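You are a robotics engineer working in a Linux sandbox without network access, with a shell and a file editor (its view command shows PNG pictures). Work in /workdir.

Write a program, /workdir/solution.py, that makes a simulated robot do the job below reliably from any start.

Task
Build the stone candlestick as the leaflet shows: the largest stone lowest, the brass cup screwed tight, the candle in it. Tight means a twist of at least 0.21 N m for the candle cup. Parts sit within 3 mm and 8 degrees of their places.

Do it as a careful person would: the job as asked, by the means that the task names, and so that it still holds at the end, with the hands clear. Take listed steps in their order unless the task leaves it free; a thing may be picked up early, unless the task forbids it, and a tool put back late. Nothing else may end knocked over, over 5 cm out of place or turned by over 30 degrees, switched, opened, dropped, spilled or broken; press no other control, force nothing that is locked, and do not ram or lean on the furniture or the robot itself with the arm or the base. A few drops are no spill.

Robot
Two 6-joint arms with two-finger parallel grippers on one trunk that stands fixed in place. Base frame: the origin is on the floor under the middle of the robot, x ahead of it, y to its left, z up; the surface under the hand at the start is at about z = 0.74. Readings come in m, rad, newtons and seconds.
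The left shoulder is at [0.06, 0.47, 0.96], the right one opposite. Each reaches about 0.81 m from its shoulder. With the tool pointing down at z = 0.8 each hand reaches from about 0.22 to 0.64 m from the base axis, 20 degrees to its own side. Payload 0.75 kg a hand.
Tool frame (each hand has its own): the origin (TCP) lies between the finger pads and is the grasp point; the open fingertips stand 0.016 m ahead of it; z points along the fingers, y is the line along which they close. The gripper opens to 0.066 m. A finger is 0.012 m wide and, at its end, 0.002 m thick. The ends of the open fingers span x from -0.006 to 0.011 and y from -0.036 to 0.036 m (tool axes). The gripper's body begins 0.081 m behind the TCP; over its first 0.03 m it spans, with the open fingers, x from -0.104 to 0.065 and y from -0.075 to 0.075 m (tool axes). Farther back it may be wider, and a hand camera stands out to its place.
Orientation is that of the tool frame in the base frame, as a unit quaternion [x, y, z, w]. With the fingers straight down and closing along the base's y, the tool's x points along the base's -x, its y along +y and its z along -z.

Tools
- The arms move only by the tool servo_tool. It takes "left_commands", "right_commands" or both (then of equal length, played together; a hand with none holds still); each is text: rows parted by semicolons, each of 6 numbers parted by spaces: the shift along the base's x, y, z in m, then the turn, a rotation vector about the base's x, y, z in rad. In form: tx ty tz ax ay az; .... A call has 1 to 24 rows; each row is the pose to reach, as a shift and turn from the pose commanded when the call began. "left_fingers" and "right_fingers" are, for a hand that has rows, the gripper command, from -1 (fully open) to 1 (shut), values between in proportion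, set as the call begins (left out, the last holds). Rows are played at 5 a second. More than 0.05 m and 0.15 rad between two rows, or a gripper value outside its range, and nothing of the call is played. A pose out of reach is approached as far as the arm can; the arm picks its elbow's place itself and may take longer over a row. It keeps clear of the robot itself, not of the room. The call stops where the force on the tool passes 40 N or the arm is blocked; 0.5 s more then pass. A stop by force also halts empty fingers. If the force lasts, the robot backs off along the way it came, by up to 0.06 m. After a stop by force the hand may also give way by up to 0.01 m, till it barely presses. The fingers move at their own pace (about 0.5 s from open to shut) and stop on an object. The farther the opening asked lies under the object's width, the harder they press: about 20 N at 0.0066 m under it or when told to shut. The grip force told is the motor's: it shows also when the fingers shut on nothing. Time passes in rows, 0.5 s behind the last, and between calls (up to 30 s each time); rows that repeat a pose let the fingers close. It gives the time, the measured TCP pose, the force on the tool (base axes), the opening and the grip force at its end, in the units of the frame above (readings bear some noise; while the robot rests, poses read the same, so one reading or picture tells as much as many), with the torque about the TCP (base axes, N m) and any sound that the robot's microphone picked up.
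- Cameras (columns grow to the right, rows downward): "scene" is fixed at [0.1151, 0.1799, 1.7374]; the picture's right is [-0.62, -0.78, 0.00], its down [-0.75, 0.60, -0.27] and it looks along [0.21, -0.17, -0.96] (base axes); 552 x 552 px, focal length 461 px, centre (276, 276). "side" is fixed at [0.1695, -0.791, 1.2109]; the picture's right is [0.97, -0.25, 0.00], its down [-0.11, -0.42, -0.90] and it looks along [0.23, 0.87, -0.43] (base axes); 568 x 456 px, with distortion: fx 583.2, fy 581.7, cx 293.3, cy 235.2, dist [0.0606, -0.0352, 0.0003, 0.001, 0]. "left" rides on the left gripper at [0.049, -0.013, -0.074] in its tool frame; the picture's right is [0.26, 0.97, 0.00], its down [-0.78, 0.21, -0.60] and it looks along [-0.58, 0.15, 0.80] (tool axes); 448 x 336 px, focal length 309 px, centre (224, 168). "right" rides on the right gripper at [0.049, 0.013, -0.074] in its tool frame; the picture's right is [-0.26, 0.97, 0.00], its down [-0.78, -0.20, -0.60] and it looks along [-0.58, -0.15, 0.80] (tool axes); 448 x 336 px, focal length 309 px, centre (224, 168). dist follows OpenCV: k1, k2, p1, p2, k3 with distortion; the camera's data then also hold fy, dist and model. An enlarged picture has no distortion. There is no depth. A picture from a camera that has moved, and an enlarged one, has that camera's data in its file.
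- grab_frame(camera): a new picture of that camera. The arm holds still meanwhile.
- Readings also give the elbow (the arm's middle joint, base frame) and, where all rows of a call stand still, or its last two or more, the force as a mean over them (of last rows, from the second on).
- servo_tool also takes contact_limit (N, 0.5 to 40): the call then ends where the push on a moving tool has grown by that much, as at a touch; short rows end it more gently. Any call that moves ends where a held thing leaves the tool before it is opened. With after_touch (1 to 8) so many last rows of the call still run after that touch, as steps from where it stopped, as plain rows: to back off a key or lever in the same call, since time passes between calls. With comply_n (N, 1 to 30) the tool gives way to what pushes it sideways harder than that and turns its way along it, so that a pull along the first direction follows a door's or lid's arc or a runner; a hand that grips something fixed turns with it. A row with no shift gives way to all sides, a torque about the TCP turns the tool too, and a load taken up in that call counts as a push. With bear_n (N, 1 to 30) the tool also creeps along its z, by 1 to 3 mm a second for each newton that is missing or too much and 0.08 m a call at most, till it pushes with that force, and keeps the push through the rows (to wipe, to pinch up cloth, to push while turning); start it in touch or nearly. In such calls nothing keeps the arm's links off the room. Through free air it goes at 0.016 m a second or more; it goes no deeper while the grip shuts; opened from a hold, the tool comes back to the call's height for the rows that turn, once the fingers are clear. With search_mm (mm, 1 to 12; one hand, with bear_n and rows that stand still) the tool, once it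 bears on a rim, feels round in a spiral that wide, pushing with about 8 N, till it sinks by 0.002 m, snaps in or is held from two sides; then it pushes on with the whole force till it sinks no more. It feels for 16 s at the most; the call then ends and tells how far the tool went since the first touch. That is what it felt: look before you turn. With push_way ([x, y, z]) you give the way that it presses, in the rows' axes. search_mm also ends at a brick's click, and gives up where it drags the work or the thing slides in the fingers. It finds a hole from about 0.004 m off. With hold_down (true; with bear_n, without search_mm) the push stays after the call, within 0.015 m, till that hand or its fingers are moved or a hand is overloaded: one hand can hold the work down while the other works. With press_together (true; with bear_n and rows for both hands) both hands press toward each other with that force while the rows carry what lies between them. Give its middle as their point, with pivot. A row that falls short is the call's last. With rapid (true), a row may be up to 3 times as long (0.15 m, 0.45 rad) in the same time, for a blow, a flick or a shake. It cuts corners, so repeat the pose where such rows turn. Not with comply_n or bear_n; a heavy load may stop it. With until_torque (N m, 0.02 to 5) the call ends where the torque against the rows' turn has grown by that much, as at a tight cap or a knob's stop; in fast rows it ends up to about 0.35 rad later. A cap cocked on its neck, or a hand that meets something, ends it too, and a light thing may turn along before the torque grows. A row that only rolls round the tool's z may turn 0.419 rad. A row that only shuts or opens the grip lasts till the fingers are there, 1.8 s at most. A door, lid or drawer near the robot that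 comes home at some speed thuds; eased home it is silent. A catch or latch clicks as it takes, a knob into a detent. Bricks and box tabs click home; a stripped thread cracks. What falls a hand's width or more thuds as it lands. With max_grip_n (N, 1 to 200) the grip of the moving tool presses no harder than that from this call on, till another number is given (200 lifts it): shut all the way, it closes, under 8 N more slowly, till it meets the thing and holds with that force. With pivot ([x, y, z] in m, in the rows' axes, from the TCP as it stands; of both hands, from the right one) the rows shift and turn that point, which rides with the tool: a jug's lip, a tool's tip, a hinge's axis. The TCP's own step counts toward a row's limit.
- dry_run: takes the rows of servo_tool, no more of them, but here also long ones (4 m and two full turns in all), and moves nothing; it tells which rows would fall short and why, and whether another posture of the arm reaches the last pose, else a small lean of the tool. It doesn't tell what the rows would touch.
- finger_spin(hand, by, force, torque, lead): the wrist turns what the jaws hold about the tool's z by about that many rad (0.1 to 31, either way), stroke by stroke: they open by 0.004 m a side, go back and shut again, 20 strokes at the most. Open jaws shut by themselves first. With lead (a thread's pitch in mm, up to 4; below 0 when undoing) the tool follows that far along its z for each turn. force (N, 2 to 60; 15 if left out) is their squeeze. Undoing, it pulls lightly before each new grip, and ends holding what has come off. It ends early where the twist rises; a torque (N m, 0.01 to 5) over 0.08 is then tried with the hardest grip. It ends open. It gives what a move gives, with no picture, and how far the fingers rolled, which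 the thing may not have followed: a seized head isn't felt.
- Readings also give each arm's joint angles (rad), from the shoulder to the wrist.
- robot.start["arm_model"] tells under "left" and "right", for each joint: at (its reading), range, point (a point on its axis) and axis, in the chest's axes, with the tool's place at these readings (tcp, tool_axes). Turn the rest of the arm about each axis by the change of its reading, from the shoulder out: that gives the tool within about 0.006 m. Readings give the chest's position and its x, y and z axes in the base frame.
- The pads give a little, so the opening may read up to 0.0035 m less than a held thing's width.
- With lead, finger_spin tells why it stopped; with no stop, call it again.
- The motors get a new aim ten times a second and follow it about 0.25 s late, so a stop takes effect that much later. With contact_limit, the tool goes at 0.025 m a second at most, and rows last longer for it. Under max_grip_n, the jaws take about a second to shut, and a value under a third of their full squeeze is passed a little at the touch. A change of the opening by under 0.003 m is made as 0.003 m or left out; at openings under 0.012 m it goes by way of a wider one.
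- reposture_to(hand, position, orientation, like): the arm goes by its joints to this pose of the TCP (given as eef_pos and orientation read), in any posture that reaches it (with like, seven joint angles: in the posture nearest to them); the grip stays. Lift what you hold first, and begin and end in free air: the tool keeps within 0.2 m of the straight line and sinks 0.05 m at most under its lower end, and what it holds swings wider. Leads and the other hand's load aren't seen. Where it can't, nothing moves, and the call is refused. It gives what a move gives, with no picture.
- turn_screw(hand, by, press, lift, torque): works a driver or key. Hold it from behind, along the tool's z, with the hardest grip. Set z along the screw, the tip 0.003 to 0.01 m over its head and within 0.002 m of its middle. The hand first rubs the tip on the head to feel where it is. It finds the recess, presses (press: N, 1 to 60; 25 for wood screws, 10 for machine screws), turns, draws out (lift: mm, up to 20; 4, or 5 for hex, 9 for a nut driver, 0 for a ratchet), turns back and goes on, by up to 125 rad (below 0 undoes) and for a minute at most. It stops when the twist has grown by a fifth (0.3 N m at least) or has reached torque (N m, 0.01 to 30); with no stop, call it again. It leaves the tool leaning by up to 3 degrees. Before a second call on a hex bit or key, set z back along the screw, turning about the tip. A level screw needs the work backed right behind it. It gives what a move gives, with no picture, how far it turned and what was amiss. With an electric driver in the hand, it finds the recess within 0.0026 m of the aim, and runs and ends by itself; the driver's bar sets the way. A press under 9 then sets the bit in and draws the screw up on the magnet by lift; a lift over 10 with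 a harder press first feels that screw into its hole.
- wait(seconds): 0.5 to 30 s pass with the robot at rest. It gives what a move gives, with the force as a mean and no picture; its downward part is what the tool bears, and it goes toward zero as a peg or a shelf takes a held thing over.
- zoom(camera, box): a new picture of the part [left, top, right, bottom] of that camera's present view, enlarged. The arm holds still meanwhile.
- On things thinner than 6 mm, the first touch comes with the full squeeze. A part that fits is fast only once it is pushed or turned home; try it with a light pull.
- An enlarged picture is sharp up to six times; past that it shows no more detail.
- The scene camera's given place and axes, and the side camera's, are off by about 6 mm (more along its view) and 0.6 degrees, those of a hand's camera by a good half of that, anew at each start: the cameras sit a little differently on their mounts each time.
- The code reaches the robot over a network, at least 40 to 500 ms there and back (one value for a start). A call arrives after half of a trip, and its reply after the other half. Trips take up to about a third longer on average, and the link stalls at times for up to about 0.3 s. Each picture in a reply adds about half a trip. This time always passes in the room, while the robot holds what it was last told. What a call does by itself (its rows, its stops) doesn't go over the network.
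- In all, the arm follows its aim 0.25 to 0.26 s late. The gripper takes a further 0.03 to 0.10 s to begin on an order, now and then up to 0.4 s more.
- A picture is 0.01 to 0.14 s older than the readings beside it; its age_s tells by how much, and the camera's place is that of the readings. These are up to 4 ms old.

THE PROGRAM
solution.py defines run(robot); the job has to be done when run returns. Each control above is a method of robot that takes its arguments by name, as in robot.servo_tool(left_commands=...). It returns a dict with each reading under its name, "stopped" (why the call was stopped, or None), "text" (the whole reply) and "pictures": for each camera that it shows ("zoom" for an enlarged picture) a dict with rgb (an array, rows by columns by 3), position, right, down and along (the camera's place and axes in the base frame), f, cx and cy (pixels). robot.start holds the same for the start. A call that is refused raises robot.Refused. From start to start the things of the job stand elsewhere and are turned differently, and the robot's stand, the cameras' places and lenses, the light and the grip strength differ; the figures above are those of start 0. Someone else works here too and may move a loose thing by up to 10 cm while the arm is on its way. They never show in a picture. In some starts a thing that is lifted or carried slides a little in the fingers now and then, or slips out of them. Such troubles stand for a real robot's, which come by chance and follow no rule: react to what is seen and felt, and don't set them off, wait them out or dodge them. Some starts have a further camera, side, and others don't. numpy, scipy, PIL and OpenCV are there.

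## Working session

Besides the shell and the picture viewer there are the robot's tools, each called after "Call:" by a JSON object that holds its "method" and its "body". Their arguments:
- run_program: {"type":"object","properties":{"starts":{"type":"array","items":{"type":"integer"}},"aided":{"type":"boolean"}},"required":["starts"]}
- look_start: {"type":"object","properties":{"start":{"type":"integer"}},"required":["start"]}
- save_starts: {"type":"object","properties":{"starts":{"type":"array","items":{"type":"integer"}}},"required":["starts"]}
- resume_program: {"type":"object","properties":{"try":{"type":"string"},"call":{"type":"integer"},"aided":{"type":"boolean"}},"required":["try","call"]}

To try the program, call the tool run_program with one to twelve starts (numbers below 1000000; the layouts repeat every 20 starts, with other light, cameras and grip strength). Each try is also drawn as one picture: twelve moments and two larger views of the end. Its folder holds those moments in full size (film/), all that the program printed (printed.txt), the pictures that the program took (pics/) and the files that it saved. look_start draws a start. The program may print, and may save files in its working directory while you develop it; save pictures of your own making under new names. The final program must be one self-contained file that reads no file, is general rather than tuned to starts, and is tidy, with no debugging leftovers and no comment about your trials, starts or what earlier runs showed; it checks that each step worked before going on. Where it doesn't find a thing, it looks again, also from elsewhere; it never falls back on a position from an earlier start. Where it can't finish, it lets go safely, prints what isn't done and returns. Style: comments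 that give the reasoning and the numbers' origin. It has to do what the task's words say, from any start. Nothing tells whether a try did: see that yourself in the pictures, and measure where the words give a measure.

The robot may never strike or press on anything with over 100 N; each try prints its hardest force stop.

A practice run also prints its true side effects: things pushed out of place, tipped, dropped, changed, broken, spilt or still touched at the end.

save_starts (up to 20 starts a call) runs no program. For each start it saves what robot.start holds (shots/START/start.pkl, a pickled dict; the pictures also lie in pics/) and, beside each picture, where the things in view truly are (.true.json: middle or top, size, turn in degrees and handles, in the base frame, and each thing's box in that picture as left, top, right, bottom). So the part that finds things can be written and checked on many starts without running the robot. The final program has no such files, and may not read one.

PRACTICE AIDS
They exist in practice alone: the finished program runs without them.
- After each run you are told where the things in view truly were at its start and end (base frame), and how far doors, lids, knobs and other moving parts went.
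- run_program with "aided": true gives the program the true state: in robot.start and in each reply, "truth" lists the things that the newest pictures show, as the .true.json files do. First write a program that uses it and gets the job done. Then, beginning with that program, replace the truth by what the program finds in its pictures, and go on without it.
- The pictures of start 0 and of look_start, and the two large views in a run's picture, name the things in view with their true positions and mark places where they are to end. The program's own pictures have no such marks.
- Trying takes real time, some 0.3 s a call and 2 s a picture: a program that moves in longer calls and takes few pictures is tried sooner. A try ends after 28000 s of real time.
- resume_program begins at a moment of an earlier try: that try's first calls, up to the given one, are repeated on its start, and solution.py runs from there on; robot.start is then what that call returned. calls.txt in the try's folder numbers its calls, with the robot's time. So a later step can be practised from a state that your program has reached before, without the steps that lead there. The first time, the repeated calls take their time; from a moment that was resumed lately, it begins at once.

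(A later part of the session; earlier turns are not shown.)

```bash
cd /workdir; sed -n 330,629p src/g_job.py
```

```text
        shift = np.r_[spot - place[:2], 0]
        for arm, pitch, off in itertools.product(self.arms, (0.6, 0.7, 0.8), (0, -0.4, 0.4, -0.8, 0.8)):
            tool = frame(place, turn(z=arm.bearing(place) + off) @ turn(y=-pitch) @ DOWN)
            back = -0.06 * unit(tool[:3, 2] * [1, 1, 0]) + UP * 0.02
            poses = [shifted(tool, by) for by in (back, 0, shift, shift + back)]
            cost = effort(arm, [*poses[1:3], shifted(tool, shift / 2)], 0.03, obstacles) + pitch + abs(off)
            if min(arm.room(pose, WIDE_OPEN, obstacles) for pose in poses[::3]) > 0.005:
                choices.append((cost, arm, poses))
        return least(choices) or [np.inf]

    def good_spot(self):
        """Where the plinth should be drawn to, the strip that it sweeps on its way there, and the stones in that;
        None if it had best stay.

        The cup is spun with the tool upright, which an arm can do to 0.56 m from its shoulder; the other parts
        go on with the hand slanted, to 0.66 m.  The right arm is preferred for the cup, which lies on its side.
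        Nearer to the trunk than 0.35 m, the rod is hard to watch and close to the table's edge.
        """
        def stretch(spinner, other):
            return (np.maximum(spinner - 0.535, 0) / 0.02) ** 2 + (np.maximum(other - 0.6, 0) / 0.05) ** 2

        plinth, scene, here = self.plinth, self.scene, self.plinth.pose[:2, 3]
        left, right = (norm(GRID - arm.shoulder[:2]) for arm in self.arms)
        costs = np.minimum(stretch(right, left), stretch(left, right) + 1)
        costs += (np.maximum(0.35 - GRID[..., 0], 0) / 0.02) ** 2
        loose = [part for part in self.parts if not part.built and part.pose is not None]
        prints, walls = [scene.footprint(part) for part in loose], grown(scene.boards | ~scene.ground, 0.006)
        corners = carry(plinth.pose, plinth.shape.corners * 1.06)
        walls &= ~grown(cells_within(corners), 0.008)
        # A move has to be worth its trouble, the more so with stones on the rod.
        worth, choices = costs[cell_of(here)] - (4 if self.parts[0].built else 1), []
        for spot in GRID[::5, ::5][((costs < min(worth, 8)) & (norm(GRID - here) > 0.02))[::5, ::5]]:
            shift = np.r_[spot - here, 0]
            moved = corners + shift
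            strip = cells_within(np.vstack([corners + 0.02 * unit(shift), moved]))      # it leaves what lies behind
            if not (strip & walls).any():
                strip = grown(strip, 0.008) | grown(cells_within(moved), 0.025)
                blocking = [part for part, cells in zip(loose, prints) if (cells & strip).any()]
                cost = costs[cell_of(spot)] + 3 * norm(spot - here) + 0.7 * len(blocking)
                if cost < worth and all(isinstance(part.shape, Stone) for part in blocking):
                    choices.append((cost, spot, strip, blocking))
        return next((choice[1:] for choice in sorted(choices, key=lambda choice: choice[0])
                     if np.isfinite(self.towing(choice[1], *choice[3])[0])), None)

    def slide(self, spot):
        """Draws the plinth along the table to a spot."""
        plinth, (_, arm, (before, start, end, after)) = self.plinth, self.towing(spot)
        trace('slide', arm.side, round(_, 2), mm(plinth.pose[:2, 3]), mm(spot))  # dev
        if arm not in self.gauged:
            self.gauge(arm)
            return
        arm.other.park()
        arm.travel(before, gap=WIDE_OPEN)
        view = arm.look()
        fit = Fit(plinth.shape, plinth.pose, [view], plinth.doubt(0.003, 0.003), 0.005)
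        trace(' rod', round(fit.match, 2), st(plinth.pose, fit.pose))  # dev
        keep('rod', view, fit=fit.pose)  # dev
        if fit.match < 0.4:
            raise Trouble("the plinth is not where it was")
        arm.steer(start, 0.002, stride=0.008)
        arm.fingers(0.0)
        trace(' gap', mm(arm.gap))  # dev
        held = 0.003 < arm.gap < 0.012
        if held:
            arm.steer(end, 0.005, 2, stride=0.005)
        arm.fingers(WIDE_OPEN)
        arm.steer(shifted(arm.pose, (after - end)[:3, 3]), 0.008)
        self.scene.move_plinth(shifted(plinth.pose, (end - start)[:3, 3] * held))
        self.look_round()

    def prepare(self):
        """Has the plinth within reach of both arms, and both gauged on it where it now stands."""
        # With more than two stones on, the rod can only be held so high up that the plinth would tip.
        for _ in range(0 if self.parts[2].built else 10):
            move = self.good_spot()
            if move is None:
                break
            spot, strip, blocking = move
            trace('spot', mm(spot), [part.name for part in blocking])  # dev
            if blocking:
                self.put_down(self.pick(blocking[0], onward=False), strip)
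            else:
                self.slide(spot)
        for arm in self.arms:
            if arm not in self.gauged or (norm(self.gauged[arm][:3, 3] - self.plinth.pose[:3, 3]) > 0.03
                                          and not self.parts[0].built):
                self.gauge(arm)

    def look_round(self):
        """Parks the arms and finds everything anew."""
        for arm in self.arms:
            arm.park()
        look = self.scene.tiles()
        if not self.scene.find_plinth(look):
            self.hunt(self.plinth)
        self.scene.survey(look, self.left.held or self.right.held)
        trace('survey', mm(self.plinth.pose[:2, 3]) if self.plinth.pose is not None else '', 'missing', [part.name for part in [self.plinth] + self.parts if part.pose is None])  # dev

    # ---- building

    def start_on(self, arm, aside):
        """One try at getting the held part onto the rod's tip, or the candle into the cup's mouth."""
        part, entry, foot = arm.held, self.entry(arm.held), -UP * arm.held.half[2]
        cost, yaw = self.seating(arm, part, arm.grip)
        if not np.isfinite(cost):
            raise Trouble(f"the {part.name} has turned too far in the fingers")

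        def tool(height):
            return self.on_axis(part, entry + height, yaw) @ inverse(arm.grip)

        def off():
            return carry(in_hand(arm), foot) + error - [*self.plinth.pose[:2, 3], entry]

        if norm(step_between(arm.pose, tool(0))[[0, 1, 5]] * [1, 1, 0.1]) > 0.02:
            arm.travel(tool(0.035), 0.008)
            in_hand(arm)
        arm.land(tool(0.016), carry(arm.grip, foot), 0.003, 2)
        error = self.sight(arm)
        # The chamfers of the rod and the hole forgive 1.3 mm; the look after landing shows if the part has slid.
        for _ in range(3):
            arm.land(shifted(tool(0.005), aside - error), carry(arm.grip, foot), 0.0006, 8)
            here = off()
            if norm((here - aside)[:2]) < 0.0009:
                break
        trace('  over', mm(here))  # dev
        # Going 7 mm too far is a push of 5 N if the hole is missed; more would wrench the part round.
        arm.sink(here[2] + 0.007, 0.001)
        here = off()
        trace('  started', mm(here), 'hand', mm(arm.pose[2, 3]))  # dev
        if here[2] < -0.002 and norm(here[:2]) < 0.006:
            return True
        trace('  missed')  # dev
        keep('side', self.watch(arm.other), part=part.name, fit=arm.pose @ arm.grip)  # dev
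        arm.rise(0.02, 0.006)
        return False

    def lower(self, arm):
        """Leads a part down to its place, or as near as the hand has room."""
        part, obstacles = arm.held, self.scene.obstacles(arm.held)

        def way():
            depths = np.arange((arm.pose @ arm.grip)[2, 3] - part.half[2] - self.seat(part), 0, -0.002)
            return next((depth for depth in depths if arm.room(
                shifted(arm.pose, -UP * depth), opening(part, arm.grip), obstacles) > 0.001), 0.0)

        arm.sink(way() + 0.002, 0.004)
        # If it binds on the way, the arm is left pressing.  It is wiggled for as long as that helps.
        left = np.inf
        for _ in range(4):
            in_hand(arm)
            before, left = left, way()
            trace('  lower', mm(left), 'of', mm((arm.pose @ arm.grip)[2, 3] - part.half[2] - self.seat(part)))  # dev
            if left < 0.003 or left > before - 0.002:
                return
            arm.wiggle(0.002)

    def stroke(self, arm):
        """Turns the held cup on by one roll of the wrist, and tells what twist that has reached."""
        # The axis has to be the commanded one, so that no other joint is asked to move.
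        roll = np.r_[0, 0, 0, arm.relax()[:3, 2]]
        for _ in range(2):
            reply = arm.servo(np.outer(np.linspace(0, WOUND - 0.1, 18)[1:], roll), until_torque=SNUG)
            trace('   roll', np.round(arm.chain.angles(arm.reading)[5], 2), 'at', mm(arm.pose[:3, 3] - self.plinth.pose[:3, 3]), 'lean', np.degrees(lean(arm.pose @ frame(axes=DOWN))).round(1), 'T', round(-arm.reading[:3, 2] @ reply[arm.side + '_ft_torque'], 2), 'gap', mm(arm.gap))  # dev
            if reply["stopped"]:
                break
        else:
            return 0.0
        # That stop overshoots and then draws back, which loosens the cup again.  So the rest goes in short steps,
        # for as long as the twist rises.  A reading is unsure by 0.03, so the two highest are averaged.
        twists = [0.0]
        while max(twists) < FIRM and len(twists) - np.argmax(twists) < 12 and arm.chain.angles(arm.reading)[5] < 2.9:
            reply = arm.servo(np.outer((0.012, 0.025), roll))
            twists.append(-arm.reading[:3, 2] @ reply[arm.side + "_ft_torque"])
        trace('  twists', np.round(twists, 2))  # dev
        return np.mean(sorted(twists)[-2:])

    def screw(self):
        """Turns the cup down until it is tight.  It is taken afresh for each stroke, within 1 mm of the wrist's
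        axis: turned off centre, it would rock the plinth and make it walk."""
        cup, twists = self.cup, []
        for _ in range(12):
            tools = [(arm, frame(cup.pose[:3, 3] + UP * (cup.hold + PAD[2]),
                                 turn(z=arm.bearing(cup.pose[:3, 3]) + WOUND) @ DOWN)) for arm in self.arms]
            arm, tool = min(tools, key=lambda each: each[0].strain(each[1]))
            if arm.strain(tool) >= 1:
                raise Trouble("no hand reaches the cup to turn it")
            arm.other.stand(self.posts(arm.other)[0])
            grasp(arm, cup, inverse(tool) @ cup.pose, 0.001)
            try:
                twists.append(self.stroke(arm))
            finally:
                release(arm)
            cup.pose = frame(cup.pose[:3, 3])
            # A weak grip slips early; then a twist with less to spare will do if it is met three times.
            self.tight = max(twists) > TIGHT or sum(twist > ENOUGH for twist in twists) >= 3
            if self.tight:
                break
        return arm

    def put_on(self, part):
        """Takes a part to its place, lets go, and looks whether it is there."""
        if not self.started(part):
            self.prepare()
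            arm = self.fetch(part)
            arm.other.stand(self.posts(arm.other)[0])
            if not any(self.start_on(arm, aside) for aside in np.vstack([np.zeros((2, 3)), 0.001 * ring(4)])):
                raise Trouble(f"the {part.name} does not go on")
        elif part is self.cup:
            arm = self.screw()
        else:
            hold = self.best_hold(part)
            if hold is None:
                raise Trouble(f"no hand can take the {part.name} where it has stuck")
            _, arm, grip = hold
            arm.other.stand(self.posts(arm.other)[0])
            grasp(arm, part, grip)
        try:
            if part is not self.cup:
                self.lower(arm)
        finally:
            release(arm, self.entry(part))
        if not self.on_rod(part, arm.other):
            raise Trouble(f"the {part.name} is not on the rod")

    def hunt(self, part):
        """Looks for a thing with the hands' cameras, over the whole table, beginning in its middle."""
        for y, x in itertools.product((-0.14, 0.14, -0.42, 0.42), (0.33, 0.53)):
            arm = self.left if y > 0 else self.right
            arm.other.park()
            for pose in viewpoints(arm, np.array([x, y, TABLE]), 1, (0.36, 0.44), 0.5, TABLE + 0.25, heading):
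                arm.stand(pose)
                look = Look([arm.look()])
                keep('hunt', look.views[0])  # dev
                if part is self.plinth and self.scene.find_plinth(look, loose=True):
                    return
                fit = part is not self.plinth and part.find(look, WORK_AREA)
                if fit:
                    part.place(fit.pose)
                    return
        raise Trouble(f"the {part.name} is not to be found")

    def recover(self, part):
        """After a trouble: the hands free and out of the way, and everything found anew."""
        for arm in self.arms:
            if not arm.held and arm.gap < 0.015:        # they may have shut on the rod
                arm.fingers(0.03)
        self.look_round()
        for arm in self.arms:
            if arm.held:
                self.put_down(arm)
                return
        if part.handled and self.right in self.gauged:
            self.right.stand(self.posts(self.right)[0])
            self.on_rod(part, self.right)

    def build(self):
        """Puts the parts on in turn.  Whatever goes wrong, the hands are cleared and the part is begun anew."""
        unsure = True
        unsure = self.plinth.pose is None  # dev
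        for part in self.parts:
            if part.built: continue  # dev
            trace('==', part.name)  # dev
            for _ in range(ATTEMPTS):
                try:
                    if unsure:
                        self.recover(part)
                    unsure = False
                    checkpoint(self)  # dev
                    if part.pose is None:
                        self.hunt(part)
                    if not part.built:
                        self.put_on(part)
                except MISHAPS as mishap:
                    print(f"At the {part.name}: {mishap}.")
                    trace('TROUBLE', mishap, '' if isinstance(mishap, Trouble) else traceback.format_exc())  # dev
                    unsure = True
                if part.built:
                    break
            else:
                return

    def withdraw(self):
        """Leaves nothing in the hands, and takes them away."""
        for arm in self.arms:
            with contextlib.suppress(*MISHAPS):
                if arm.held:
                    self.put_down(arm)
            with contextlib.suppress(*MISHAPS):
                arm.park()
                if arm.held:        # no good place was found, so it is set down beside the work
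                    arm.sink(carry(arm.pose @ arm.grip, arm.held.skin)[:, 2].min() - TABLE - 0.005, 0.005)
                    release(arm)


def run(robot):
    job = Job(robot)
    job.build()
    job.withdraw()
    undone = [part.name for part in job.parts if not part.built]
    print(f"Not done: {', '.join(undone)}." if undone else "The candlestick is built.")
```

```bash
cd /workdir; cat src/d0_scene.py src/f_hand.py
```

```text
# ------------------------------------------------------------------------------------------------- the table
# The front edge of the plate that the arms stand on.
BASE_PLATE = np.array([(0.18, y, z) for y in np.arange(-0.65, 0.65, 0.02) for z in (0.79, 0.82, 0.85)])
WORK_AREA = (GRID[..., 0] < 0.7) & (np.abs(GRID[..., 1]) < 0.62)


class Scene:
    """Where everything is, in the scene camera's frame; the arms are gauged to agree with it."""

    def __init__(self, robot):
        self.robot, self.whole = robot, robot.start["pictures"]["scene"]
        self.plinth, self.parts = kit()
        self.boards = self.ground = np.zeros(GRID.shape[:2], bool)
        self.clutter, self.random = [BASE_PLATE], np.random.default_rng(0)
        self.sighted = None             # the plinth's pose as last found, without a watching hand's corrections

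    def tiles(self):
        """Three enlarged pictures that cover the work area, at about 1 mm to a pixel."""
        whole, size = View(self.whole, camera_pose(self.whole)), np.array(np.shape(self.whole["rgb"])[1::-1])
        views = []
        for right, left in ((-0.55, -0.1), (-0.22, 0.22), (0.1, 0.58)):
            corners = np.clip(whole.pixels(box((0.21, right, 0.76), (0.66, left, 0.76))), 0, size)
            half = size / 2 * np.clip((np.ptp(corners, axis=0) / size).max(), 0.2, 1)
            middle = np.clip((corners.min(0) + corners.max(0)) / 2, half, size - half)
            picture = self.robot.zoom(camera="scene", box=[*map(float, middle - half), *map(float, middle + half)])
            views.append(View(picture["pictures"]["zoom"], camera_pose(picture["pictures"]["zoom"])))
        return Look(views)

    def shadow(self, part, eye, height):
        """The cells that a part covers when a picture from this eye is laid flat at this height."""
        points = carry(part.pose, part.skin)
        flat = eye + (points - eye) * ((height - eye[2]) / (points[:, 2:] - eye[2]))
        if part is self.plinth:
            low = part.skin[:, 2] < PLINTH_TOP + 0.001
            return cells_within(np.vstack([flat[low], points[low]])) | cells_within(flat[~low])
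        return cells_within(flat)

    def ground_part(self, part, eye):
        """From a metre away a part's distance and tilt are less sure than the height of what it lies on."""
        def seen_at(height):
            return eye + (part.pose[:3, 3] - eye) * (height - eye[2]) / (part.pose[2, 3] - eye[2])

        if lean(part.pose) < 0.5 and not part.handled and isinstance(part.shape, Turned):    # on its peg or in its ring
            part.pose = frame(seen_at(TABLE + part.rest))
            return
        above = part.resting(eye, 0.0)[2, 3]
        place = seen_at(TABLE + PLINTH_TOP + above)
        if self.floor(place) < TABLE + PLINTH_TOP:
            place = seen_at(TABLE + BOARD_HEIGHT / 2 + above)
        part.pose = part.resting(place, self.floor(place))

    def find_plinth(self, look, loose=False):
        """Notes where the plinth stands, and tells whether it was seen."""
        fit, eye = self.plinth.search(look, WORK_AREA, loose=loose), look.views[0].eye
        if fit:
            sight = fit.pose[:3, 3] - eye
            self.move_plinth(frame(eye + sight * (TABLE - eye[2]) / sight[2], turn(z=heading(fit.pose))))
            self.sighted = self.plinth.pose
        return fit is not None

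    def survey(self, look, held):
        """Finds the loose parts again, the boards, and whatever else stands on the table."""
        for view in look.views: keep('tile', view)  # dev
        eye, free = look.views[0].eye, WORK_AREA.copy()
        beside, found = ~self.shadow(self.plinth, eye, TABLE + 0.02), []
        for part in self.parts:
            if not part.built and part is not held:
                part.pose, fit = None, part.find(look, free, beside)
                if fit:
                    part.place(fit.pose)
                    found.append(part)
            if part.pose is not None:
                free &= ~self.shadow(part, eye, TABLE + 0.02)
        self.chart(look, eye)
        for part in found:
            self.ground_part(part, eye)

    def move_plinth(self, pose):
        """Gives the plinth a new pose, by the least turn that its four like sides allow; the stack goes along."""
        if self.plinth.pose is not None:
            pose = squared(pose, self.plinth.pose)
            for part in self.parts:
                if part.pose is not None and norm(part.pose[:2, 3] - self.plinth.pose[:2, 3]) < 0.005:
                    part.pose = pose @ inverse(self.plinth.pose) @ part.pose
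        self.plinth.pose = pose

    def chart(self, look, eye):
        """Maps the boards, the bare ground that a part can be put on, and the clutter to keep away from."""
        colour, wood, source = look.flat(TABLE + 0.004)
        parts = np.zeros(GRID.shape[:2], bool)
        for part in [self.plinth] + self.parts:
            if part.pose is not None:
                parts |= grown(self.shadow(part, eye, TABLE + 0.004), 0.006)
        bare = likeness(colour, wood - [0.05, 0, 0], (0.16, 0.035, 0.045)) > 0.1
        blue = (likeness(colour, wood + BOARD_TONE - [0.08, 0, 0], (0.25, 0.07, 0.07)) > 0.2) & ~bare
        self.boards = np.zeros_like(blue)
        for patch in patches(disc_mean(blue, 0.004) > 0.6, 0.008):
            corners = cv2.boxPoints(cv2.minAreaRect(GRID[patch].astype(np.float32)))
            self.boards |= grown(cells_within(corners), CELL)
        bare = disc_mean(bare, 0.006) > 0.5
        # Specks are shadows.
        self.ground = ~np.any(patches(disc_mean(bare | self.boards | parts, 0.006) < 0.5, 0.001), axis=0)
        # Before the table's front edge there is only the floor; what else is no ground stands on the table.
        other = ~self.ground & (source >= 0) & (GRID[..., 0] > 0.3)
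        self.clutter = [BASE_PLATE]
        for patch in patches(disc_mean(other, 0.008) > 0.5, 0.001):
            patch = cells_within(GRID[patch])
            rim = GRID[::4, ::4][(patch & grown(~patch, 0.008))[::4, ::4]]
            # In the middle it is the leaflet, 0.27 m high and leaning back; at the sides lie low cloths.
            top, back = (0.27, 0.3) if np.abs(GRID[patch][:, 1]).min() < 0.25 else (0.07, 0.0)
            self.clutter += [np.c_[rim + [back * z, 0], np.full(len(rim), TABLE + z)] for z in np.arange(0, top, 0.02)]

    def footprint(self, part):
        return cells_within(carry(part.pose, part.skin))

    def taken(self, but):
        """The cells under all parts but one."""
        return np.any([self.footprint(part) for part in [self.plinth] + self.parts
                       if part.pose is not None and part is not but], 0)

    def floor(self, points):
        """The height of what a thing at these places would lie on."""
        heights = BOARD_HEIGHT * self.boards[cell_of(points)]
        if self.plinth.pose is not None:
            local = (points[..., :2] - self.plinth.pose[:2, 3]) @ self.plinth.pose[:2, :2]
            heights = np.where(np.abs(local).max(-1) < PLINTH_HALF, PLINTH_TOP, heights)
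        return TABLE + heights

    def obstacles(self, *without):
        return np.vstack(self.clutter + [carry(part.pose, part.skin) for part in [self.plinth] + self.parts
                                         if part.pose is not None and part not in without])


def squared(pose, like):
    """A pose, turned by the quarter turns that bring its heading nearest to another's."""
    return pose @ frame(axes=turn(z=round(wrap(heading(like) - heading(pose)) / (np.pi / 2)) * np.pi / 2))


def patches(mask, area):
    """The connected pieces of a mask that have at least this area."""
    count, labels, stats, _ = cv2.connectedComponentsWithStats(mask.astype(np.uint8))
    return [labels == index for index in range(1, count) if stats[index, cv2.CC_STAT_AREA] * CELL ** 2 > area]


# ------------------------------------------------------------------------------------------------- taking hold
PAD = np.array([0.003, 0.0, 0.004])     # where a part is met, in the tool's frame: 12 mm behind the fingertips
PLAY = 0.0004                           # what is left of an arm's errors once it is gauged


def waist(part, closing):
    """The two points where fingers that close along this line in a part's frame meet it, and its width there."""
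    ends = np.outer([1, -1], unit(closing * [1, 1, 0]))
    touches = part.shape.touch(ends) if isinstance(part.shape, Stone) else ends * part.half[1] + UP * part.hold
    return touches, part.shape.reach(ends).sum()


def opening(part, grip):
    return min(waist(part, grip[1, :3])[1] + 0.013, WIDE_OPEN)


def bite(part, grip):
    """How far the shorter reaching fingertip comes past the point where it meets a part."""
    return Fingers.tip[0, 2] - carry(grip, waist(part, grip[1, :3])[0])[:, 2].max()


def holds(part):
    """The ways to hold a part, cheapest first: a cost, the hand's slant, and the part's pose in the tool's frame.
    A pitch above 0 lowers the camera's side of the hand.  A stone may be taken with a roll as well.  A part that
    lies on its side is taken so slanted that it can be held upright with a like slant the other way."""
    rolls, choices = (0, -0.15, 0.15, -0.3, 0.3) if isinstance(part.shape, Stone) else (0,), []
    pitches = (0, 0.15, 0.3, 0.45, 0.6, 0.8, -0.2, -0.4, -0.8)
    if lean(part.pose) > 1:
        pitches = 0.8, 1.0, 1.3, -0.8, -1.0, -1.3
    for closing in np.arange(16) * np.pi / 8:
        touches, width = waist(part, turn(z=closing)[:, 0])
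        middle, skew = touches.mean(0), abs((touches[0] - touches[1]) @ turn(z=closing)[:, 1])
        # Both points of touch have to lie on the pads, and the open fingers need 4 mm a side.
        if skew > 0.01 or width > WIDE_OPEN - 0.008:
            continue
        for pitch, roll in itertools.product(pitches, rolls):
            axes = turn(z=closing - np.pi / 2) @ turn(y=-pitch) @ turn(x=roll) @ DOWN
            # A part may slide, so it is held as deep as it allows.
            tool = frame(middle - axes @ PAD, axes)
            low = carry(tool, np.vstack(Fingers(width).wedges(0)))[:, 2].min() + part.half[2] + part.dip
            cost = 2 * pitch ** 2 + 3 * abs(roll) + 200 * skew + 100 * (width - 2 * part.half[1])
            choices.append((cost, (pitch, roll), inverse(shifted(tool, axes[:, 2] * max(-low, 0) / axes[2, 2]))))
    return sorted(choices, key=lambda choice: choice[0])


def effort(arm, poses, gap, obstacles, least_room=0.001):
    """A cost for passing through some tool poses, from the joints' strain and the want of room; or infinity."""
    strain = max(arm.strain(pose) for pose in poses)
    room = min(arm.room(pose, gap, obstacles) for pose in poses) if strain < 1 else 0
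    return 1.5 * strain ** 2 + least_room / room if room > least_room else np.inf


def above_ground(arm, tool, gap):
    """How far a tool pose has to be raised for the fingertips to clear what the part lies on."""
    return max(0.0014 - arm.room(tool, gap, np.zeros((0, 3))), 0)


def best_fit(part, pose, views):
    """The best Fit among the ways that a part may lie when it seems to have this pose."""
    ways, slides, stone = [np.eye(3)], [0.0], isinstance(part.shape, Stone)
    if stone or part.handled:
        ways += [turn(*tilt) for tilt in 0.25 * ring(4)]
    if stone:
        ways = [stance @ way for way in ways for stance in part.stances(False)[::2] + part.stances(True)[::2]]
    elif part.handled:      # its ends are hard to tell apart, and to place along its axis
        ways += [turn(x=np.pi)] + [pose[:3, :3].T @ stance for stance in part.stances(False) + part.stances(True)]
        slides += [0.3 * part.half[2], -0.3 * part.half[2]]
    return max((Fit(part.shape, pose @ frame(UP * slide, way), views, part.doubt(0.006, 0.004), 0.01, PLAY)
                for way in ways for slide in slides), key=lambda fit: fit.match)


def examine(arm, part):
    """Two close views from different sides give a part's place, its tilt, and which way round it lies.  They are
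    enlarged, which tells a sharp outline from the soft edge of its shadow even where the colours are alike.  If
    the part has been moved but is still in sight, it is looked at again where it now is."""
    for _ in range(2):
        views = []
        for pose in viewpoints(arm, part.pose[:3, 3], 2, (0.17, 0.22), 0.7, part.pose[2, 3] + 0.06,
                               lambda pose: pose[:3, :3] @ arm.errors.mount[:3, 2]):
            arm.travel(pose, 0.02, WIDE_OPEN)
            views.append(arm.look(carry(part.pose, part.skin + 0.008 * unit(part.skin))))
        if not views:
            raise Trouble(f"the {part.name} lies where no hand can look at it")
        fit = best_fit(part, part.pose, views)
        if part.handled and isinstance(part.shape, Turned):     # once more, from the better guess
            fit = best_fit(part, fit.pose, views)
        trace('  examine', part.name, np.round(fit.matches, 2), st(part.pose, fit.pose), 'at', mm(fit.pose[:3, 3]), 'lean', np.degrees(lean(fit.pose)).round())  # dev
        for view in views: keep('exam', view, part=part.name, fit=fit.pose)  # dev
        if fit.match > 0.58 and min(fit.matches) > 0.4:
            part.place(fit.pose)
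            return
        fit = part.find(Look([arm.look()]), norm(GRID - part.pose[:2, 3]) < 0.05)
        if not fit:
            break
        part.place(fit.pose)
    raise Trouble(f"the {part.name} is not where it was")


def grasp(arm, part, grip, across=0.0025):
    """Comes down on a part, looking again on the way, and grips it.  The hand is put right while the fingertips
    are still above the part, and from there it goes straight down."""
    def miss():
        view = arm.look()
        # A wide search may take the inner edge of a rim for its outer one, so narrower ones are made as well.
        fit = max((Fit(part.shape, part.pose, [view], [0.002, 0.002, 0.0007, 0.01, 0.01, 0.05], capture, PLAY / 4)
                   for capture in (0.0015, 0.004, 0.008)), key=lambda each: each.match)
        trace('  near', round(fit.match, 2), st(part.pose, fit.pose), 'pad', mm(carry(inverse(arm.pose) @ fit.pose @ inverse(grip), PAD) - PAD))  # dev
        keep('near', view, part=part.name, fit=fit.pose)  # dev
        if fit.match < 0.4:
            raise Trouble(f"the {part.name} is not where it was")
        part.pose = fit.pose
        return carry(part.pose @ inverse(grip), PAD) - carry(arm.pose, PAD)

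    tips = carry(part.pose @ inverse(grip), Fingers.tip)[:, 2].min()
    over = carry(part.pose, part.skin)[:, 2].max() + 0.002 - tips
    arm.travel(shifted(part.pose @ inverse(grip), UP * (over + 0.01)), 0.008, opening(part, grip))
    miss()
    # The closing fingers push the part to their middle; across them it stays where it is.
    allowed, ahead = np.array([across, 0.003, 0.003]), np.zeros(3)
    for attempt in range(4):
        target = part.pose @ inverse(grip)
        arm.land(shifted(target, UP * over + ahead), PAD, max(across / 2, 0.0007), 6)
        landed = carry(arm.pose, PAD) - ahead
        arm.settle(target[2, 3])
        # On the way down the hand strays by up to 2 mm, and much the same each time.
        ahead += (landed - carry(arm.pose, PAD)) * [1, 1, 0] / (attempt + 1)
        if (np.abs(miss() @ arm.pose[:3, :3]) < allowed * (1 + attempt / 3)).all():
            break
    else:
        raise Trouble(f"the fingers do not get round the {part.name}")
    grip = inverse(arm.pose) @ part.pose
    middle = carry(grip, waist(part, grip[1, :3])[0].mean(0))
    trace('  waist in tool', mm(middle))  # dev
    arm.held, arm.grip, part.pose, part.handled = part, shifted(grip, [0, -middle[1], 0]), None, True
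    arm.fingers(0.0)


def in_hand(arm):
    """Measures how the part sits in the fingers.  Held at two points it may slide, or pivot about their line."""
    part = arm.held
    touches, width = waist(part, arm.grip[1, :3])
    if arm.gap < width - 0.01:
        raise arm.lost()
    view, pivot, best = arm.look(), frame(carry(arm.grip, touches.mean(0))), None
    for angle, slide in itertools.product((0, -0.15, 0.15, -0.3, 0.3, -0.5, 0.5), (0, 0.005, 0.01, -0.005)):
        guess = view.tool @ pivot @ frame(axes=turn(y=angle)) @ inverse(pivot) @ arm.grip
        fit = Fit(part.shape, shifted(guess, -UP * slide), [view], [0.0015] * 3 + [0.06] * 3, 0.003, PLAY / 4)
        best = fit if best is None or fit.match > best.match + 0.03 else best
        if best.match > 0.85:
            break
    trace('  in hand', round(best.match, 2), st(arm.grip, inverse(view.tool) @ best.pose), 'gap', mm(arm.gap))  # dev
    keep('held', view, part=part.name, fit=best.pose)  # dev
    if best.match < 0.4:
        raise Trouble(f"the {part.name} does not sit in the fingers as it should")
    arm.grip = inverse(view.tool) @ best.pose
    return best.pose


def release(arm, top=0.0):
    """Opens the fingers, leaves the part where it is, and rises clear of it and of a top at some height."""
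    part = arm.held
    if part:
        part.pose, arm.held = arm.pose @ arm.grip, None
        arm.fingers(opening(part, arm.grip))
        arm.rise(max(top, part.pose[2, 3] + part.half[2]) + 0.035 - arm.pose[2, 3], 0.01)
```

```bash
cd /workdir; cat src/c_vision.py
```

```text
# ------------------------------------------------------------------------------------------------- pictures

def camera_pose(picture):
    axes = np.array([picture["right"], picture["down"], picture["along"]], float).T
    return frame(picture["position"], Rotation.from_matrix(axes).as_matrix())


def sample(image, pixels):
    """The image's values at these places; a pixel's middle lies at +0.5."""
    flat = (pixels.reshape(len(pixels), -1, 2) - 0.5).astype(np.float32)
    values = cv2.remap(image, flat[..., 0], flat[..., 1], cv2.INTER_LINEAR, borderMode=cv2.BORDER_REPLICATE)
    return values.reshape(pixels.shape[:-1] + image.shape[2:])


class View:
    """A picture with its camera's pose, and a mask of the pixels that nothing is known to hide."""

    def __init__(self, picture, pose):
        self.rgb = np.asarray(picture["rgb"])[..., :3]
        self.image = cv2.GaussianBlur(self.rgb.astype(np.float32), (0, 0), 0.8)
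        self.pose, self.focal, self.centre = pose, picture["f"], np.array([picture["cx"], picture["cy"]])
        self.open = np.ones(self.rgb.shape[:2], np.float32)
        self.open[:3] = self.open[-3:] = self.open[:, :3] = self.open[:, -3:] = 0

    @property
    def eye(self):
        return self.pose[:3, 3]

    def pixels(self, points):
        local = carry(inverse(self.pose), points)
        return self.centre + self.focal * local[..., :2] / np.maximum(local[..., 2:], 0.005)

    def hide(self, points, margin=3):
        """Masks the convex hull of these points."""
        hull = cv2.convexHull(np.clip(self.pixels(points), -9000, 9000).astype(np.int32))
        cv2.fillConvexPoly(self.open, hull, 0)
        cv2.polylines(self.open, [hull], True, 0, 2 * margin)

    def without(self, *bodies):
        """A copy of the view with these sets of points hidden."""
        view = copy.copy(self)
        view.open = self.open.copy()
        for points in bodies:
            view.hide(points)
        return view

    def sites(self, points, normals):
        """Where edge points fall, which way their edges face there, and the pixels to a metre that way."""
        pixels = self.pixels(points)
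        facing = (self.pixels(points + 1e-5 * normals) - pixels) / 1e-5
        return pixels, unit(facing), norm(facing)

    def edges(self, pixels, facing, kinds, reach):
        """The likeliest edge within reach (pixels) of each site: how far out it lies and its contrast."""
        offsets = np.arange(-reach - 1.5, reach + 1.6, 0.5)
        line = pixels[:, None] + facing[:, None] * offsets[:, None]
        sideways = facing[:, None, ::-1] * [1, -1]
        profile = sum(sample(self.image, line + k * sideways) for k in (-1.5, 0, 1.5)) / 3
        slope, offsets = profile[:, 2:] - profile[:, :-2], offsets[1:-1]
        strength = np.where(kinds[:, None] == RIM, norm(slope) / 3 ** 0.5, slope.mean(-1) * kinds[:, None])
        # Contrast is taken against the local brightness, so that dark and bright pictures count alike.
        contrast = strength / (profile[:, 1:-1].mean(-1) + 30) * sample(self.open, line[:, 1:-1])
        peak = (strength[:, 1:-1] >= strength[:, :-2]) & (strength[:, 1:-1] >= strength[:, 2:])
        rank = np.sqrt(np.maximum(contrast[:, 1:-1], 0)) * peak * np.exp(-0.5 * (offsets[1:-1] / reach) ** 2)
        rows, best = np.arange(len(pixels)), rank.argmax(1) + 1
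        before, at, after = strength[rows, best - 1], strength[rows, best], strength[rows, best + 1]
        fine = np.clip(0.25 * (before - after) / np.minimum(before - 2 * at + after, -1e-6), -0.25, 0.25)
        return offsets[best] + fine, contrast[rows, best] * (rank.max(1) > 0)


class Fit:
    """A shape laid on the edges in one or more views.

    doubt gives the standard deviations of the guess along and about the three axes, and capture how far off its
    outline may lie.  With play, each view may see the shape shifted by about so much, and swollen by half of it.
    pose is the result, spread its covariance, and match the share of the outline in sight that lies on an edge
    (matches has it for each view).
    """

    def __init__(self, shape, guess, views, doubt, capture=0.004, play=1e-6):
        self.pose, slack = guess, np.zeros((len(views), 4))
        prior = np.diag(1 / np.square(np.r_[doubt, np.tile([play, play, play, play / 2], len(views))]))
        # The search narrows to 2 px, or to 0.4 mm in a close view, where the shapes are the coarser of the two.
        pixel = np.array([norm(view.eye - guess[:3, 3]) / view.focal for view in views])
        last = np.maximum(2 * pixel, 0.0004)
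        rounds = 4 + int(2 * np.log2(max(capture / last.min(), 1)))
        for reaches in [*np.geomspace(np.maximum(capture, last), last, rounds), last]:
            shared, own, misses, contrast = zip(*(self.measure(shape, *each) for each in zip(views, reaches, slack)))
            owner = np.repeat(np.arange(len(views)), [len(each) for each in misses])
            slopes = np.c_[np.vstack(shared), block_diag(*own)]
            misses, contrast = np.hstack(misses), np.hstack(contrast)
            # Edges under a contrast of 1 % are grain; from 4 % on they are as good as they get.
            weights = np.clip((contrast - 0.01) / 0.03, 0, 1) / (last[owner] / 5) ** 2
            back, step = np.r_[step_between(self.pose, guess), -slack.ravel()], np.zeros(len(prior))
            for share in (2, 3, 4, 4):
                robust = weights / (1 + ((misses - slopes @ step) * share / reaches[owner]) ** 2)
                information = slopes.T @ (slopes * robust[:, None]) + prior
                step = np.linalg.solve(information, slopes.T @ (robust * misses) + prior @ back)
            self.pose, slack = nudged(self.pose, step[:6]), slack + step[6:].reshape(-1, 4)
        self.spread, self.seen = np.linalg.inv(information)[:6, :6], len(misses)
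        close = np.exp(-0.5 * ((misses - slopes @ step) / (0.4 * last[owner])) ** 2)
        close *= np.clip((contrast - 0.005) / 0.01, 0, 1)
        self.match = close.sum() / max(self.seen, 30)
        self.matches = [close[owner == index].sum() / max((owner == index).sum(), 20) for index in range(len(views))]

    def measure(self, shape, view, reach, slack):
        """For the outline's points in sight: how they move with the pose and with the slack, how far out the
        nearest edge lies, and its contrast."""
        points, normals, kinds = shape.outline(carry(inverse(self.pose), view.eye))
        arms, normals = points @ self.pose[:3, :3].T, normals @ self.pose[:3, :3].T
        pixels, facing, scales = view.sites(arms + self.pose[:3, 3] + slack[:3] + slack[3] * normals, normals)
        offsets, contrast = view.edges(pixels, facing, kinds, round(min(reach * np.median(scales), 60)))
        seen = sample(view.open, pixels) > 0.99
        return (np.c_[normals, np.cross(arms, normals)][seen], np.c_[normals, np.ones(len(normals))][seen],
                (offsets / scales)[seen], contrast[seen])


# ------------------------------------------------------------------------------------------------- finding things
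# Colours are compared as tones: the logarithms of brightness, red over green and green over blue, each taken
# against the table's wood in the same picture.  That takes out the light and the camera's cast.
TONES = np.array([(1 / 3, 1, 0), (1 / 3, -1, 1), (1 / 3, 0, -1)])
USUAL_WOOD = np.array([5.3, 0.09, 0.18])        # in a well exposed picture without a cast
BOARD_TONE, BOARD_HEIGHT = np.array([-0.10, -0.37, -0.31]), 0.008
CELL = 0.002
GRID = np.stack(np.meshgrid(np.arange(0.18, 0.76, CELL), np.arange(-0.66, 0.66, CELL), indexing="ij"), -1)


def tones(rgb):
    return np.log(rgb + 8.0) @ TONES


def misfit(rgb, wanted):
    """By how much the tones of some colours differ from a wanted one.  Overexposure cuts a channel off at 255.
    It is then taken to exceed the wanted colour as much as the others do, up to the 0.5 that light can make.
    Where all three are cut off, the colour may be any brighter one."""
    off, cut = (tones(rgb) - wanted) @ np.linalg.inv(TONES), rgb > 250
    level = np.clip(off.max(-1, keepdims=True), np.where(cut.all(-1, keepdims=True), 0, -np.inf), 0.5)
    return np.where(cut, np.maximum(off, level), off) @ TONES


def likeness(rgb, wanted, spread):
    return np.exp(-0.5 * np.square(misfit(rgb, wanted) / spread).sum(-1))


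def cell_of(points):
    index = np.round((np.asarray(points)[..., :2] - GRID[0, 0]) / CELL).astype(int)
    return tuple(np.moveaxis(np.clip(index, 0, np.array(GRID.shape[:2]) - 1), -1, 0))


def disc_mean(values, radius):
    size = 2 * round(radius / CELL) + 1
    disc = cv2.getStructuringElement(cv2.MORPH_ELLIPSE, (size, size)).astype(np.float32)
    return cv2.filter2D(values.astype(np.float32), -1, disc / disc.sum())


def ring_mean(values, inner, outer):
    return (disc_mean(values, outer) * outer ** 2 - disc_mean(values, inner) * inner ** 2) / (outer ** 2 - inner ** 2)


def grown(mask, radius):
    return disc_mean(mask, radius) > 1e-3


def cells_within(points):
    """The cells of GRID inside the convex hull of these points, seen from above."""
    mask = np.zeros(GRID.shape[:2], np.uint8)
    corners = np.round((np.asarray(points)[:, 1::-1] - GRID[0, 0, ::-1]) / CELL).astype(np.int32)
    return cv2.fillConvexPoly(mask, cv2.convexHull(corners), 1) > 0


def wood_tone(view):
    """The table's tone in a view.  Between its front edge and the leaflet nearly all is wood or blue board."""
    places = GRID[cell_of([0.27, 0])[0]:cell_of([0.58, 0])[0]:2, ::2]
    pixels = view.pixels(np.dstack([places, np.full(places.shape[:2], TABLE)]))
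    ground = sample(view.image, pixels)[sample(view.open, pixels) > 0.99]
    if len(ground) < 50:
        ground = view.image[::8, ::8].reshape(-1, 3)
    tone = tones(ground)
    off = misfit(ground, USUAL_WOOD + np.outer(tone[:, 1] + tone[:, 2] < -0.1, BOARD_TONE))
    return USUAL_WOOD + np.median(off[tone[:, 0] > np.percentile(tone[:, 0], 80) - 0.4], axis=0)


class Look:
    """Views taken at one time, which can be laid flat on GRID at any height."""

    def __init__(self, views):
        self.views, self.woods, self.layers = views, [wood_tone(view) for view in views], {}

    def flat(self, height):
        """Each cell's colour, the table's tone to compare it with, and the number of the view that gave it or -1."""
        if height not in self.layers:
            points, nearest = np.dstack([GRID, np.full(GRID.shape[:2], height)]), np.full(GRID.shape[:2], np.inf)
            colour, source = np.zeros(points.shape), np.full(GRID.shape[:2], -1)
            for index, view in enumerate(self.views):
                pixels = view.pixels(points)
                off_middle = norm(pixels - np.array(view.rgb.shape[1::-1]) / 2)
                better = (sample(view.open, pixels) > 0.99) & (off_middle < nearest)
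                colour[better] = sample(view.image, pixels)[better]
                source[better], nearest[better] = index, off_middle[better]
            self.layers[height] = colour, np.array(self.woods)[source], source
        return self.layers[height]


class Part:
    """One thing of the kit.  rest is the height of its origin above the table as it is laid out, hold the height
    above its origin where the fingers meet it, dip how far below its foot their tips may reach, and rise how far
    above its foot the next part's foot comes to sit."""

    def __init__(self, name, shape, tone, spread, rest, hold=0.0, dip=-0.001, rise=None):
        self.name, self.shape, self.tone, self.spread, self.rest = name, shape, tone, spread, rest
        self.skin, self.half = shape.skin(), shape.half
        self.hold, self.dip, self.rise = hold, dip, rise or 2 * shape.half[2]
        self.pose, self.built = None, False
        self.handled = False            # once it has been picked up, it may lie any way round

    def place(self, pose):
        """Notes where it lies.  The collar and the stones are as good upside down, a stone as its mirror image.
        A turned part has no heading of its own, so its y axis is taken level."""
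        if pose[2, 2] < 0 and (isinstance(self.shape, Stone) or self.name == "collar"):
            pose, self.skin = pose @ frame(axes=turn(x=np.pi)), self.skin * [1, -1, -1]
            if isinstance(self.shape, Stone):
                self.shape.waves = self.shape.waves.conj()
        if isinstance(self.shape, Turned):
            pose = frame(pose[:3, 3], turn(z=np.arctan2(pose[1, 2], pose[0, 2])) @ turn(y=lean(pose)))
        self.pose = pose

    def resting(self, place, floor):
        """Its pose when it has come to rest at a place, on a floor of that height."""
        axes = turn(z=heading(self.pose)) if lean(self.pose) < 0.5 else self.pose[:3, :3]
        return frame([*place[:2], floor - (self.skin @ axes[2]).min()], axes)

    def stances(self, fallen):
        """The ways it may be turned, as it is laid out or after a fall."""
        if isinstance(self.shape, Plinth):
            return [turn(z=a) for a in np.arange(4) * np.pi / 8]
        if isinstance(self.shape, Stone):
            return [turn(z=a) @ turn(x=np.pi * fallen) for a in np.arange(8) * np.pi / 4]
        if not fallen:
            return [np.eye(3)]
        lying = [turn(z=a) @ turn(y=np.pi / 2) for a in np.arange(16) * np.pi / 8]
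        return [turn(x=np.pi)] + (lying if self.half[2] > self.half[0] / 4 else [])

    def doubt(self, across, height):
        """Standard deviations for a Fit.  As laid out, only a stone is apt to lie askew, on a board's edge."""
        tilt = 0.08 if self.handled or isinstance(self.shape, Stone) else 0.003
        return [across, across, height, tilt, tilt, 0.3]

    def candidates(self, colour, wood, source, allowed):
        """The cells where the map looks most like this part: its colour inside, another one around it."""
        like = likeness(colour, wood + self.tone, self.spread)
        # The stack may cover the plinth's middle.
        body = ring_mean(like, *self.half[1] * np.array((0.75, 1) if isinstance(self.shape, Plinth) else (0, 0.85)))
        outer = 1.1 * self.half[0] + 0.004
        around = ring_mean(np.maximum(like, 0.5 * (source < 0)), outer, outer + 0.01)
        score = np.maximum(body - around, 0)
        if isinstance(self.shape, Stone):       # the dark hole gives away even the stone of the table's colour
            shade = np.minimum((tones(colour) - wood)[..., 0], 0.5)
            score += body * np.clip(disc_mean(shade, 0.01) - disc_mean(shade, 0.002), 0, 1)
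        score = score * (allowed & (source >= 0))
        for _ in range(5):
            cell = np.unravel_index(score.argmax(), score.shape)
            if score[cell] < 0.08:
                return
            yield cell
            score[norm(GRID - GRID[cell]) < 1.3 * self.half[1]] = 0

    def rate(self, fit, view, wood):
        """Gives a Fit its merit: the outline's match, lessened where little of the outline is in sight, where
        the inside lacks this part's colour, and where that colour goes on outside."""
        points = carry(fit.pose, self.shape.outline(carry(inverse(fit.pose), view.eye))[0])
        hull = cv2.convexHull(np.clip(view.pixels(points), -9000, 9000).astype(np.int32))
        inside, band = np.zeros((2,) + view.open.shape, np.uint8)
        cv2.fillConvexPoly(inside, hull, 1)
        cv2.polylines(band, [hull], True, 1, min(int(0.016 * view.focal / norm(view.eye - fit.pose[:3, 3])) + 1, 99))
        within, beyond = (likeness(view.image[(mask > 0) & (view.open > 0)], wood + self.tone, self.spread)
                          for mask in (inside, band > inside))
        within, beyond = within.sum() / max(len(within), 1), beyond.sum() / max(len(beyond), 1)
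        table = np.minimum(np.exp(wood @ np.linalg.inv(TONES)) - 8, 255)
        beyond = max(beyond - likeness(table, wood + self.tone, self.spread), 0)
        fit.merit = fit.match * min(2 * fit.seen / len(points), 1) * min(within / 0.3, 1) * (1 - beyond)
        return fit

    def search(self, look, allowed, fallen=False, loose=False):
        """The best Fit of this part in the allowed cells, or None if nothing there passes for it.  fallen also
        tries it lying or upside down; loose is for a camera whose pose is not yet gauged."""
        doubt = self.doubt(0.01, 0.004)
        if loose or fallen:
            doubt = [0.02] * 3 + [0.06, 0.06, 0.3]
        level = TABLE + (0.02 if fallen or self.rest < 0.04 else self.rest)
        colour, woods, source = look.flat(level)
        best = None
        for cell in self.candidates(colour, woods, source, allowed):
            view, wood = look.views[source[cell]], woods[cell]
            sight = np.r_[GRID[cell], level] - view.eye
            for axes in self.stances(False) + (self.stances(True) if fallen else []):
                height = TABLE + (np.abs(axes[2]) @ self.half + BOARD_HEIGHT / 2 if fallen else self.rest)
                spot = view.eye + sight * (max(height, TABLE + 0.02) - view.eye[2]) / sight[2]
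                fit = Fit(self.shape, frame([*spot[:2], height], axes), [view], doubt, 0.006 + 0.08 * self.half[0])
                if best is None or fit.match > best.merit:
                    best = max(filter(None, (best, self.rate(fit, view, wood))), key=lambda each: each.merit)
            if best.merit > 0.7:
                break
        return best if best and best.merit > 0.5 else None

    def find(self, look, allowed, beside=True):
        """Searches for it as it was laid out, beside the plinth; failing that, lying anyhow."""
        return not self.handled and self.search(look, allowed & beside) or self.search(look, allowed, fallen=True)
```

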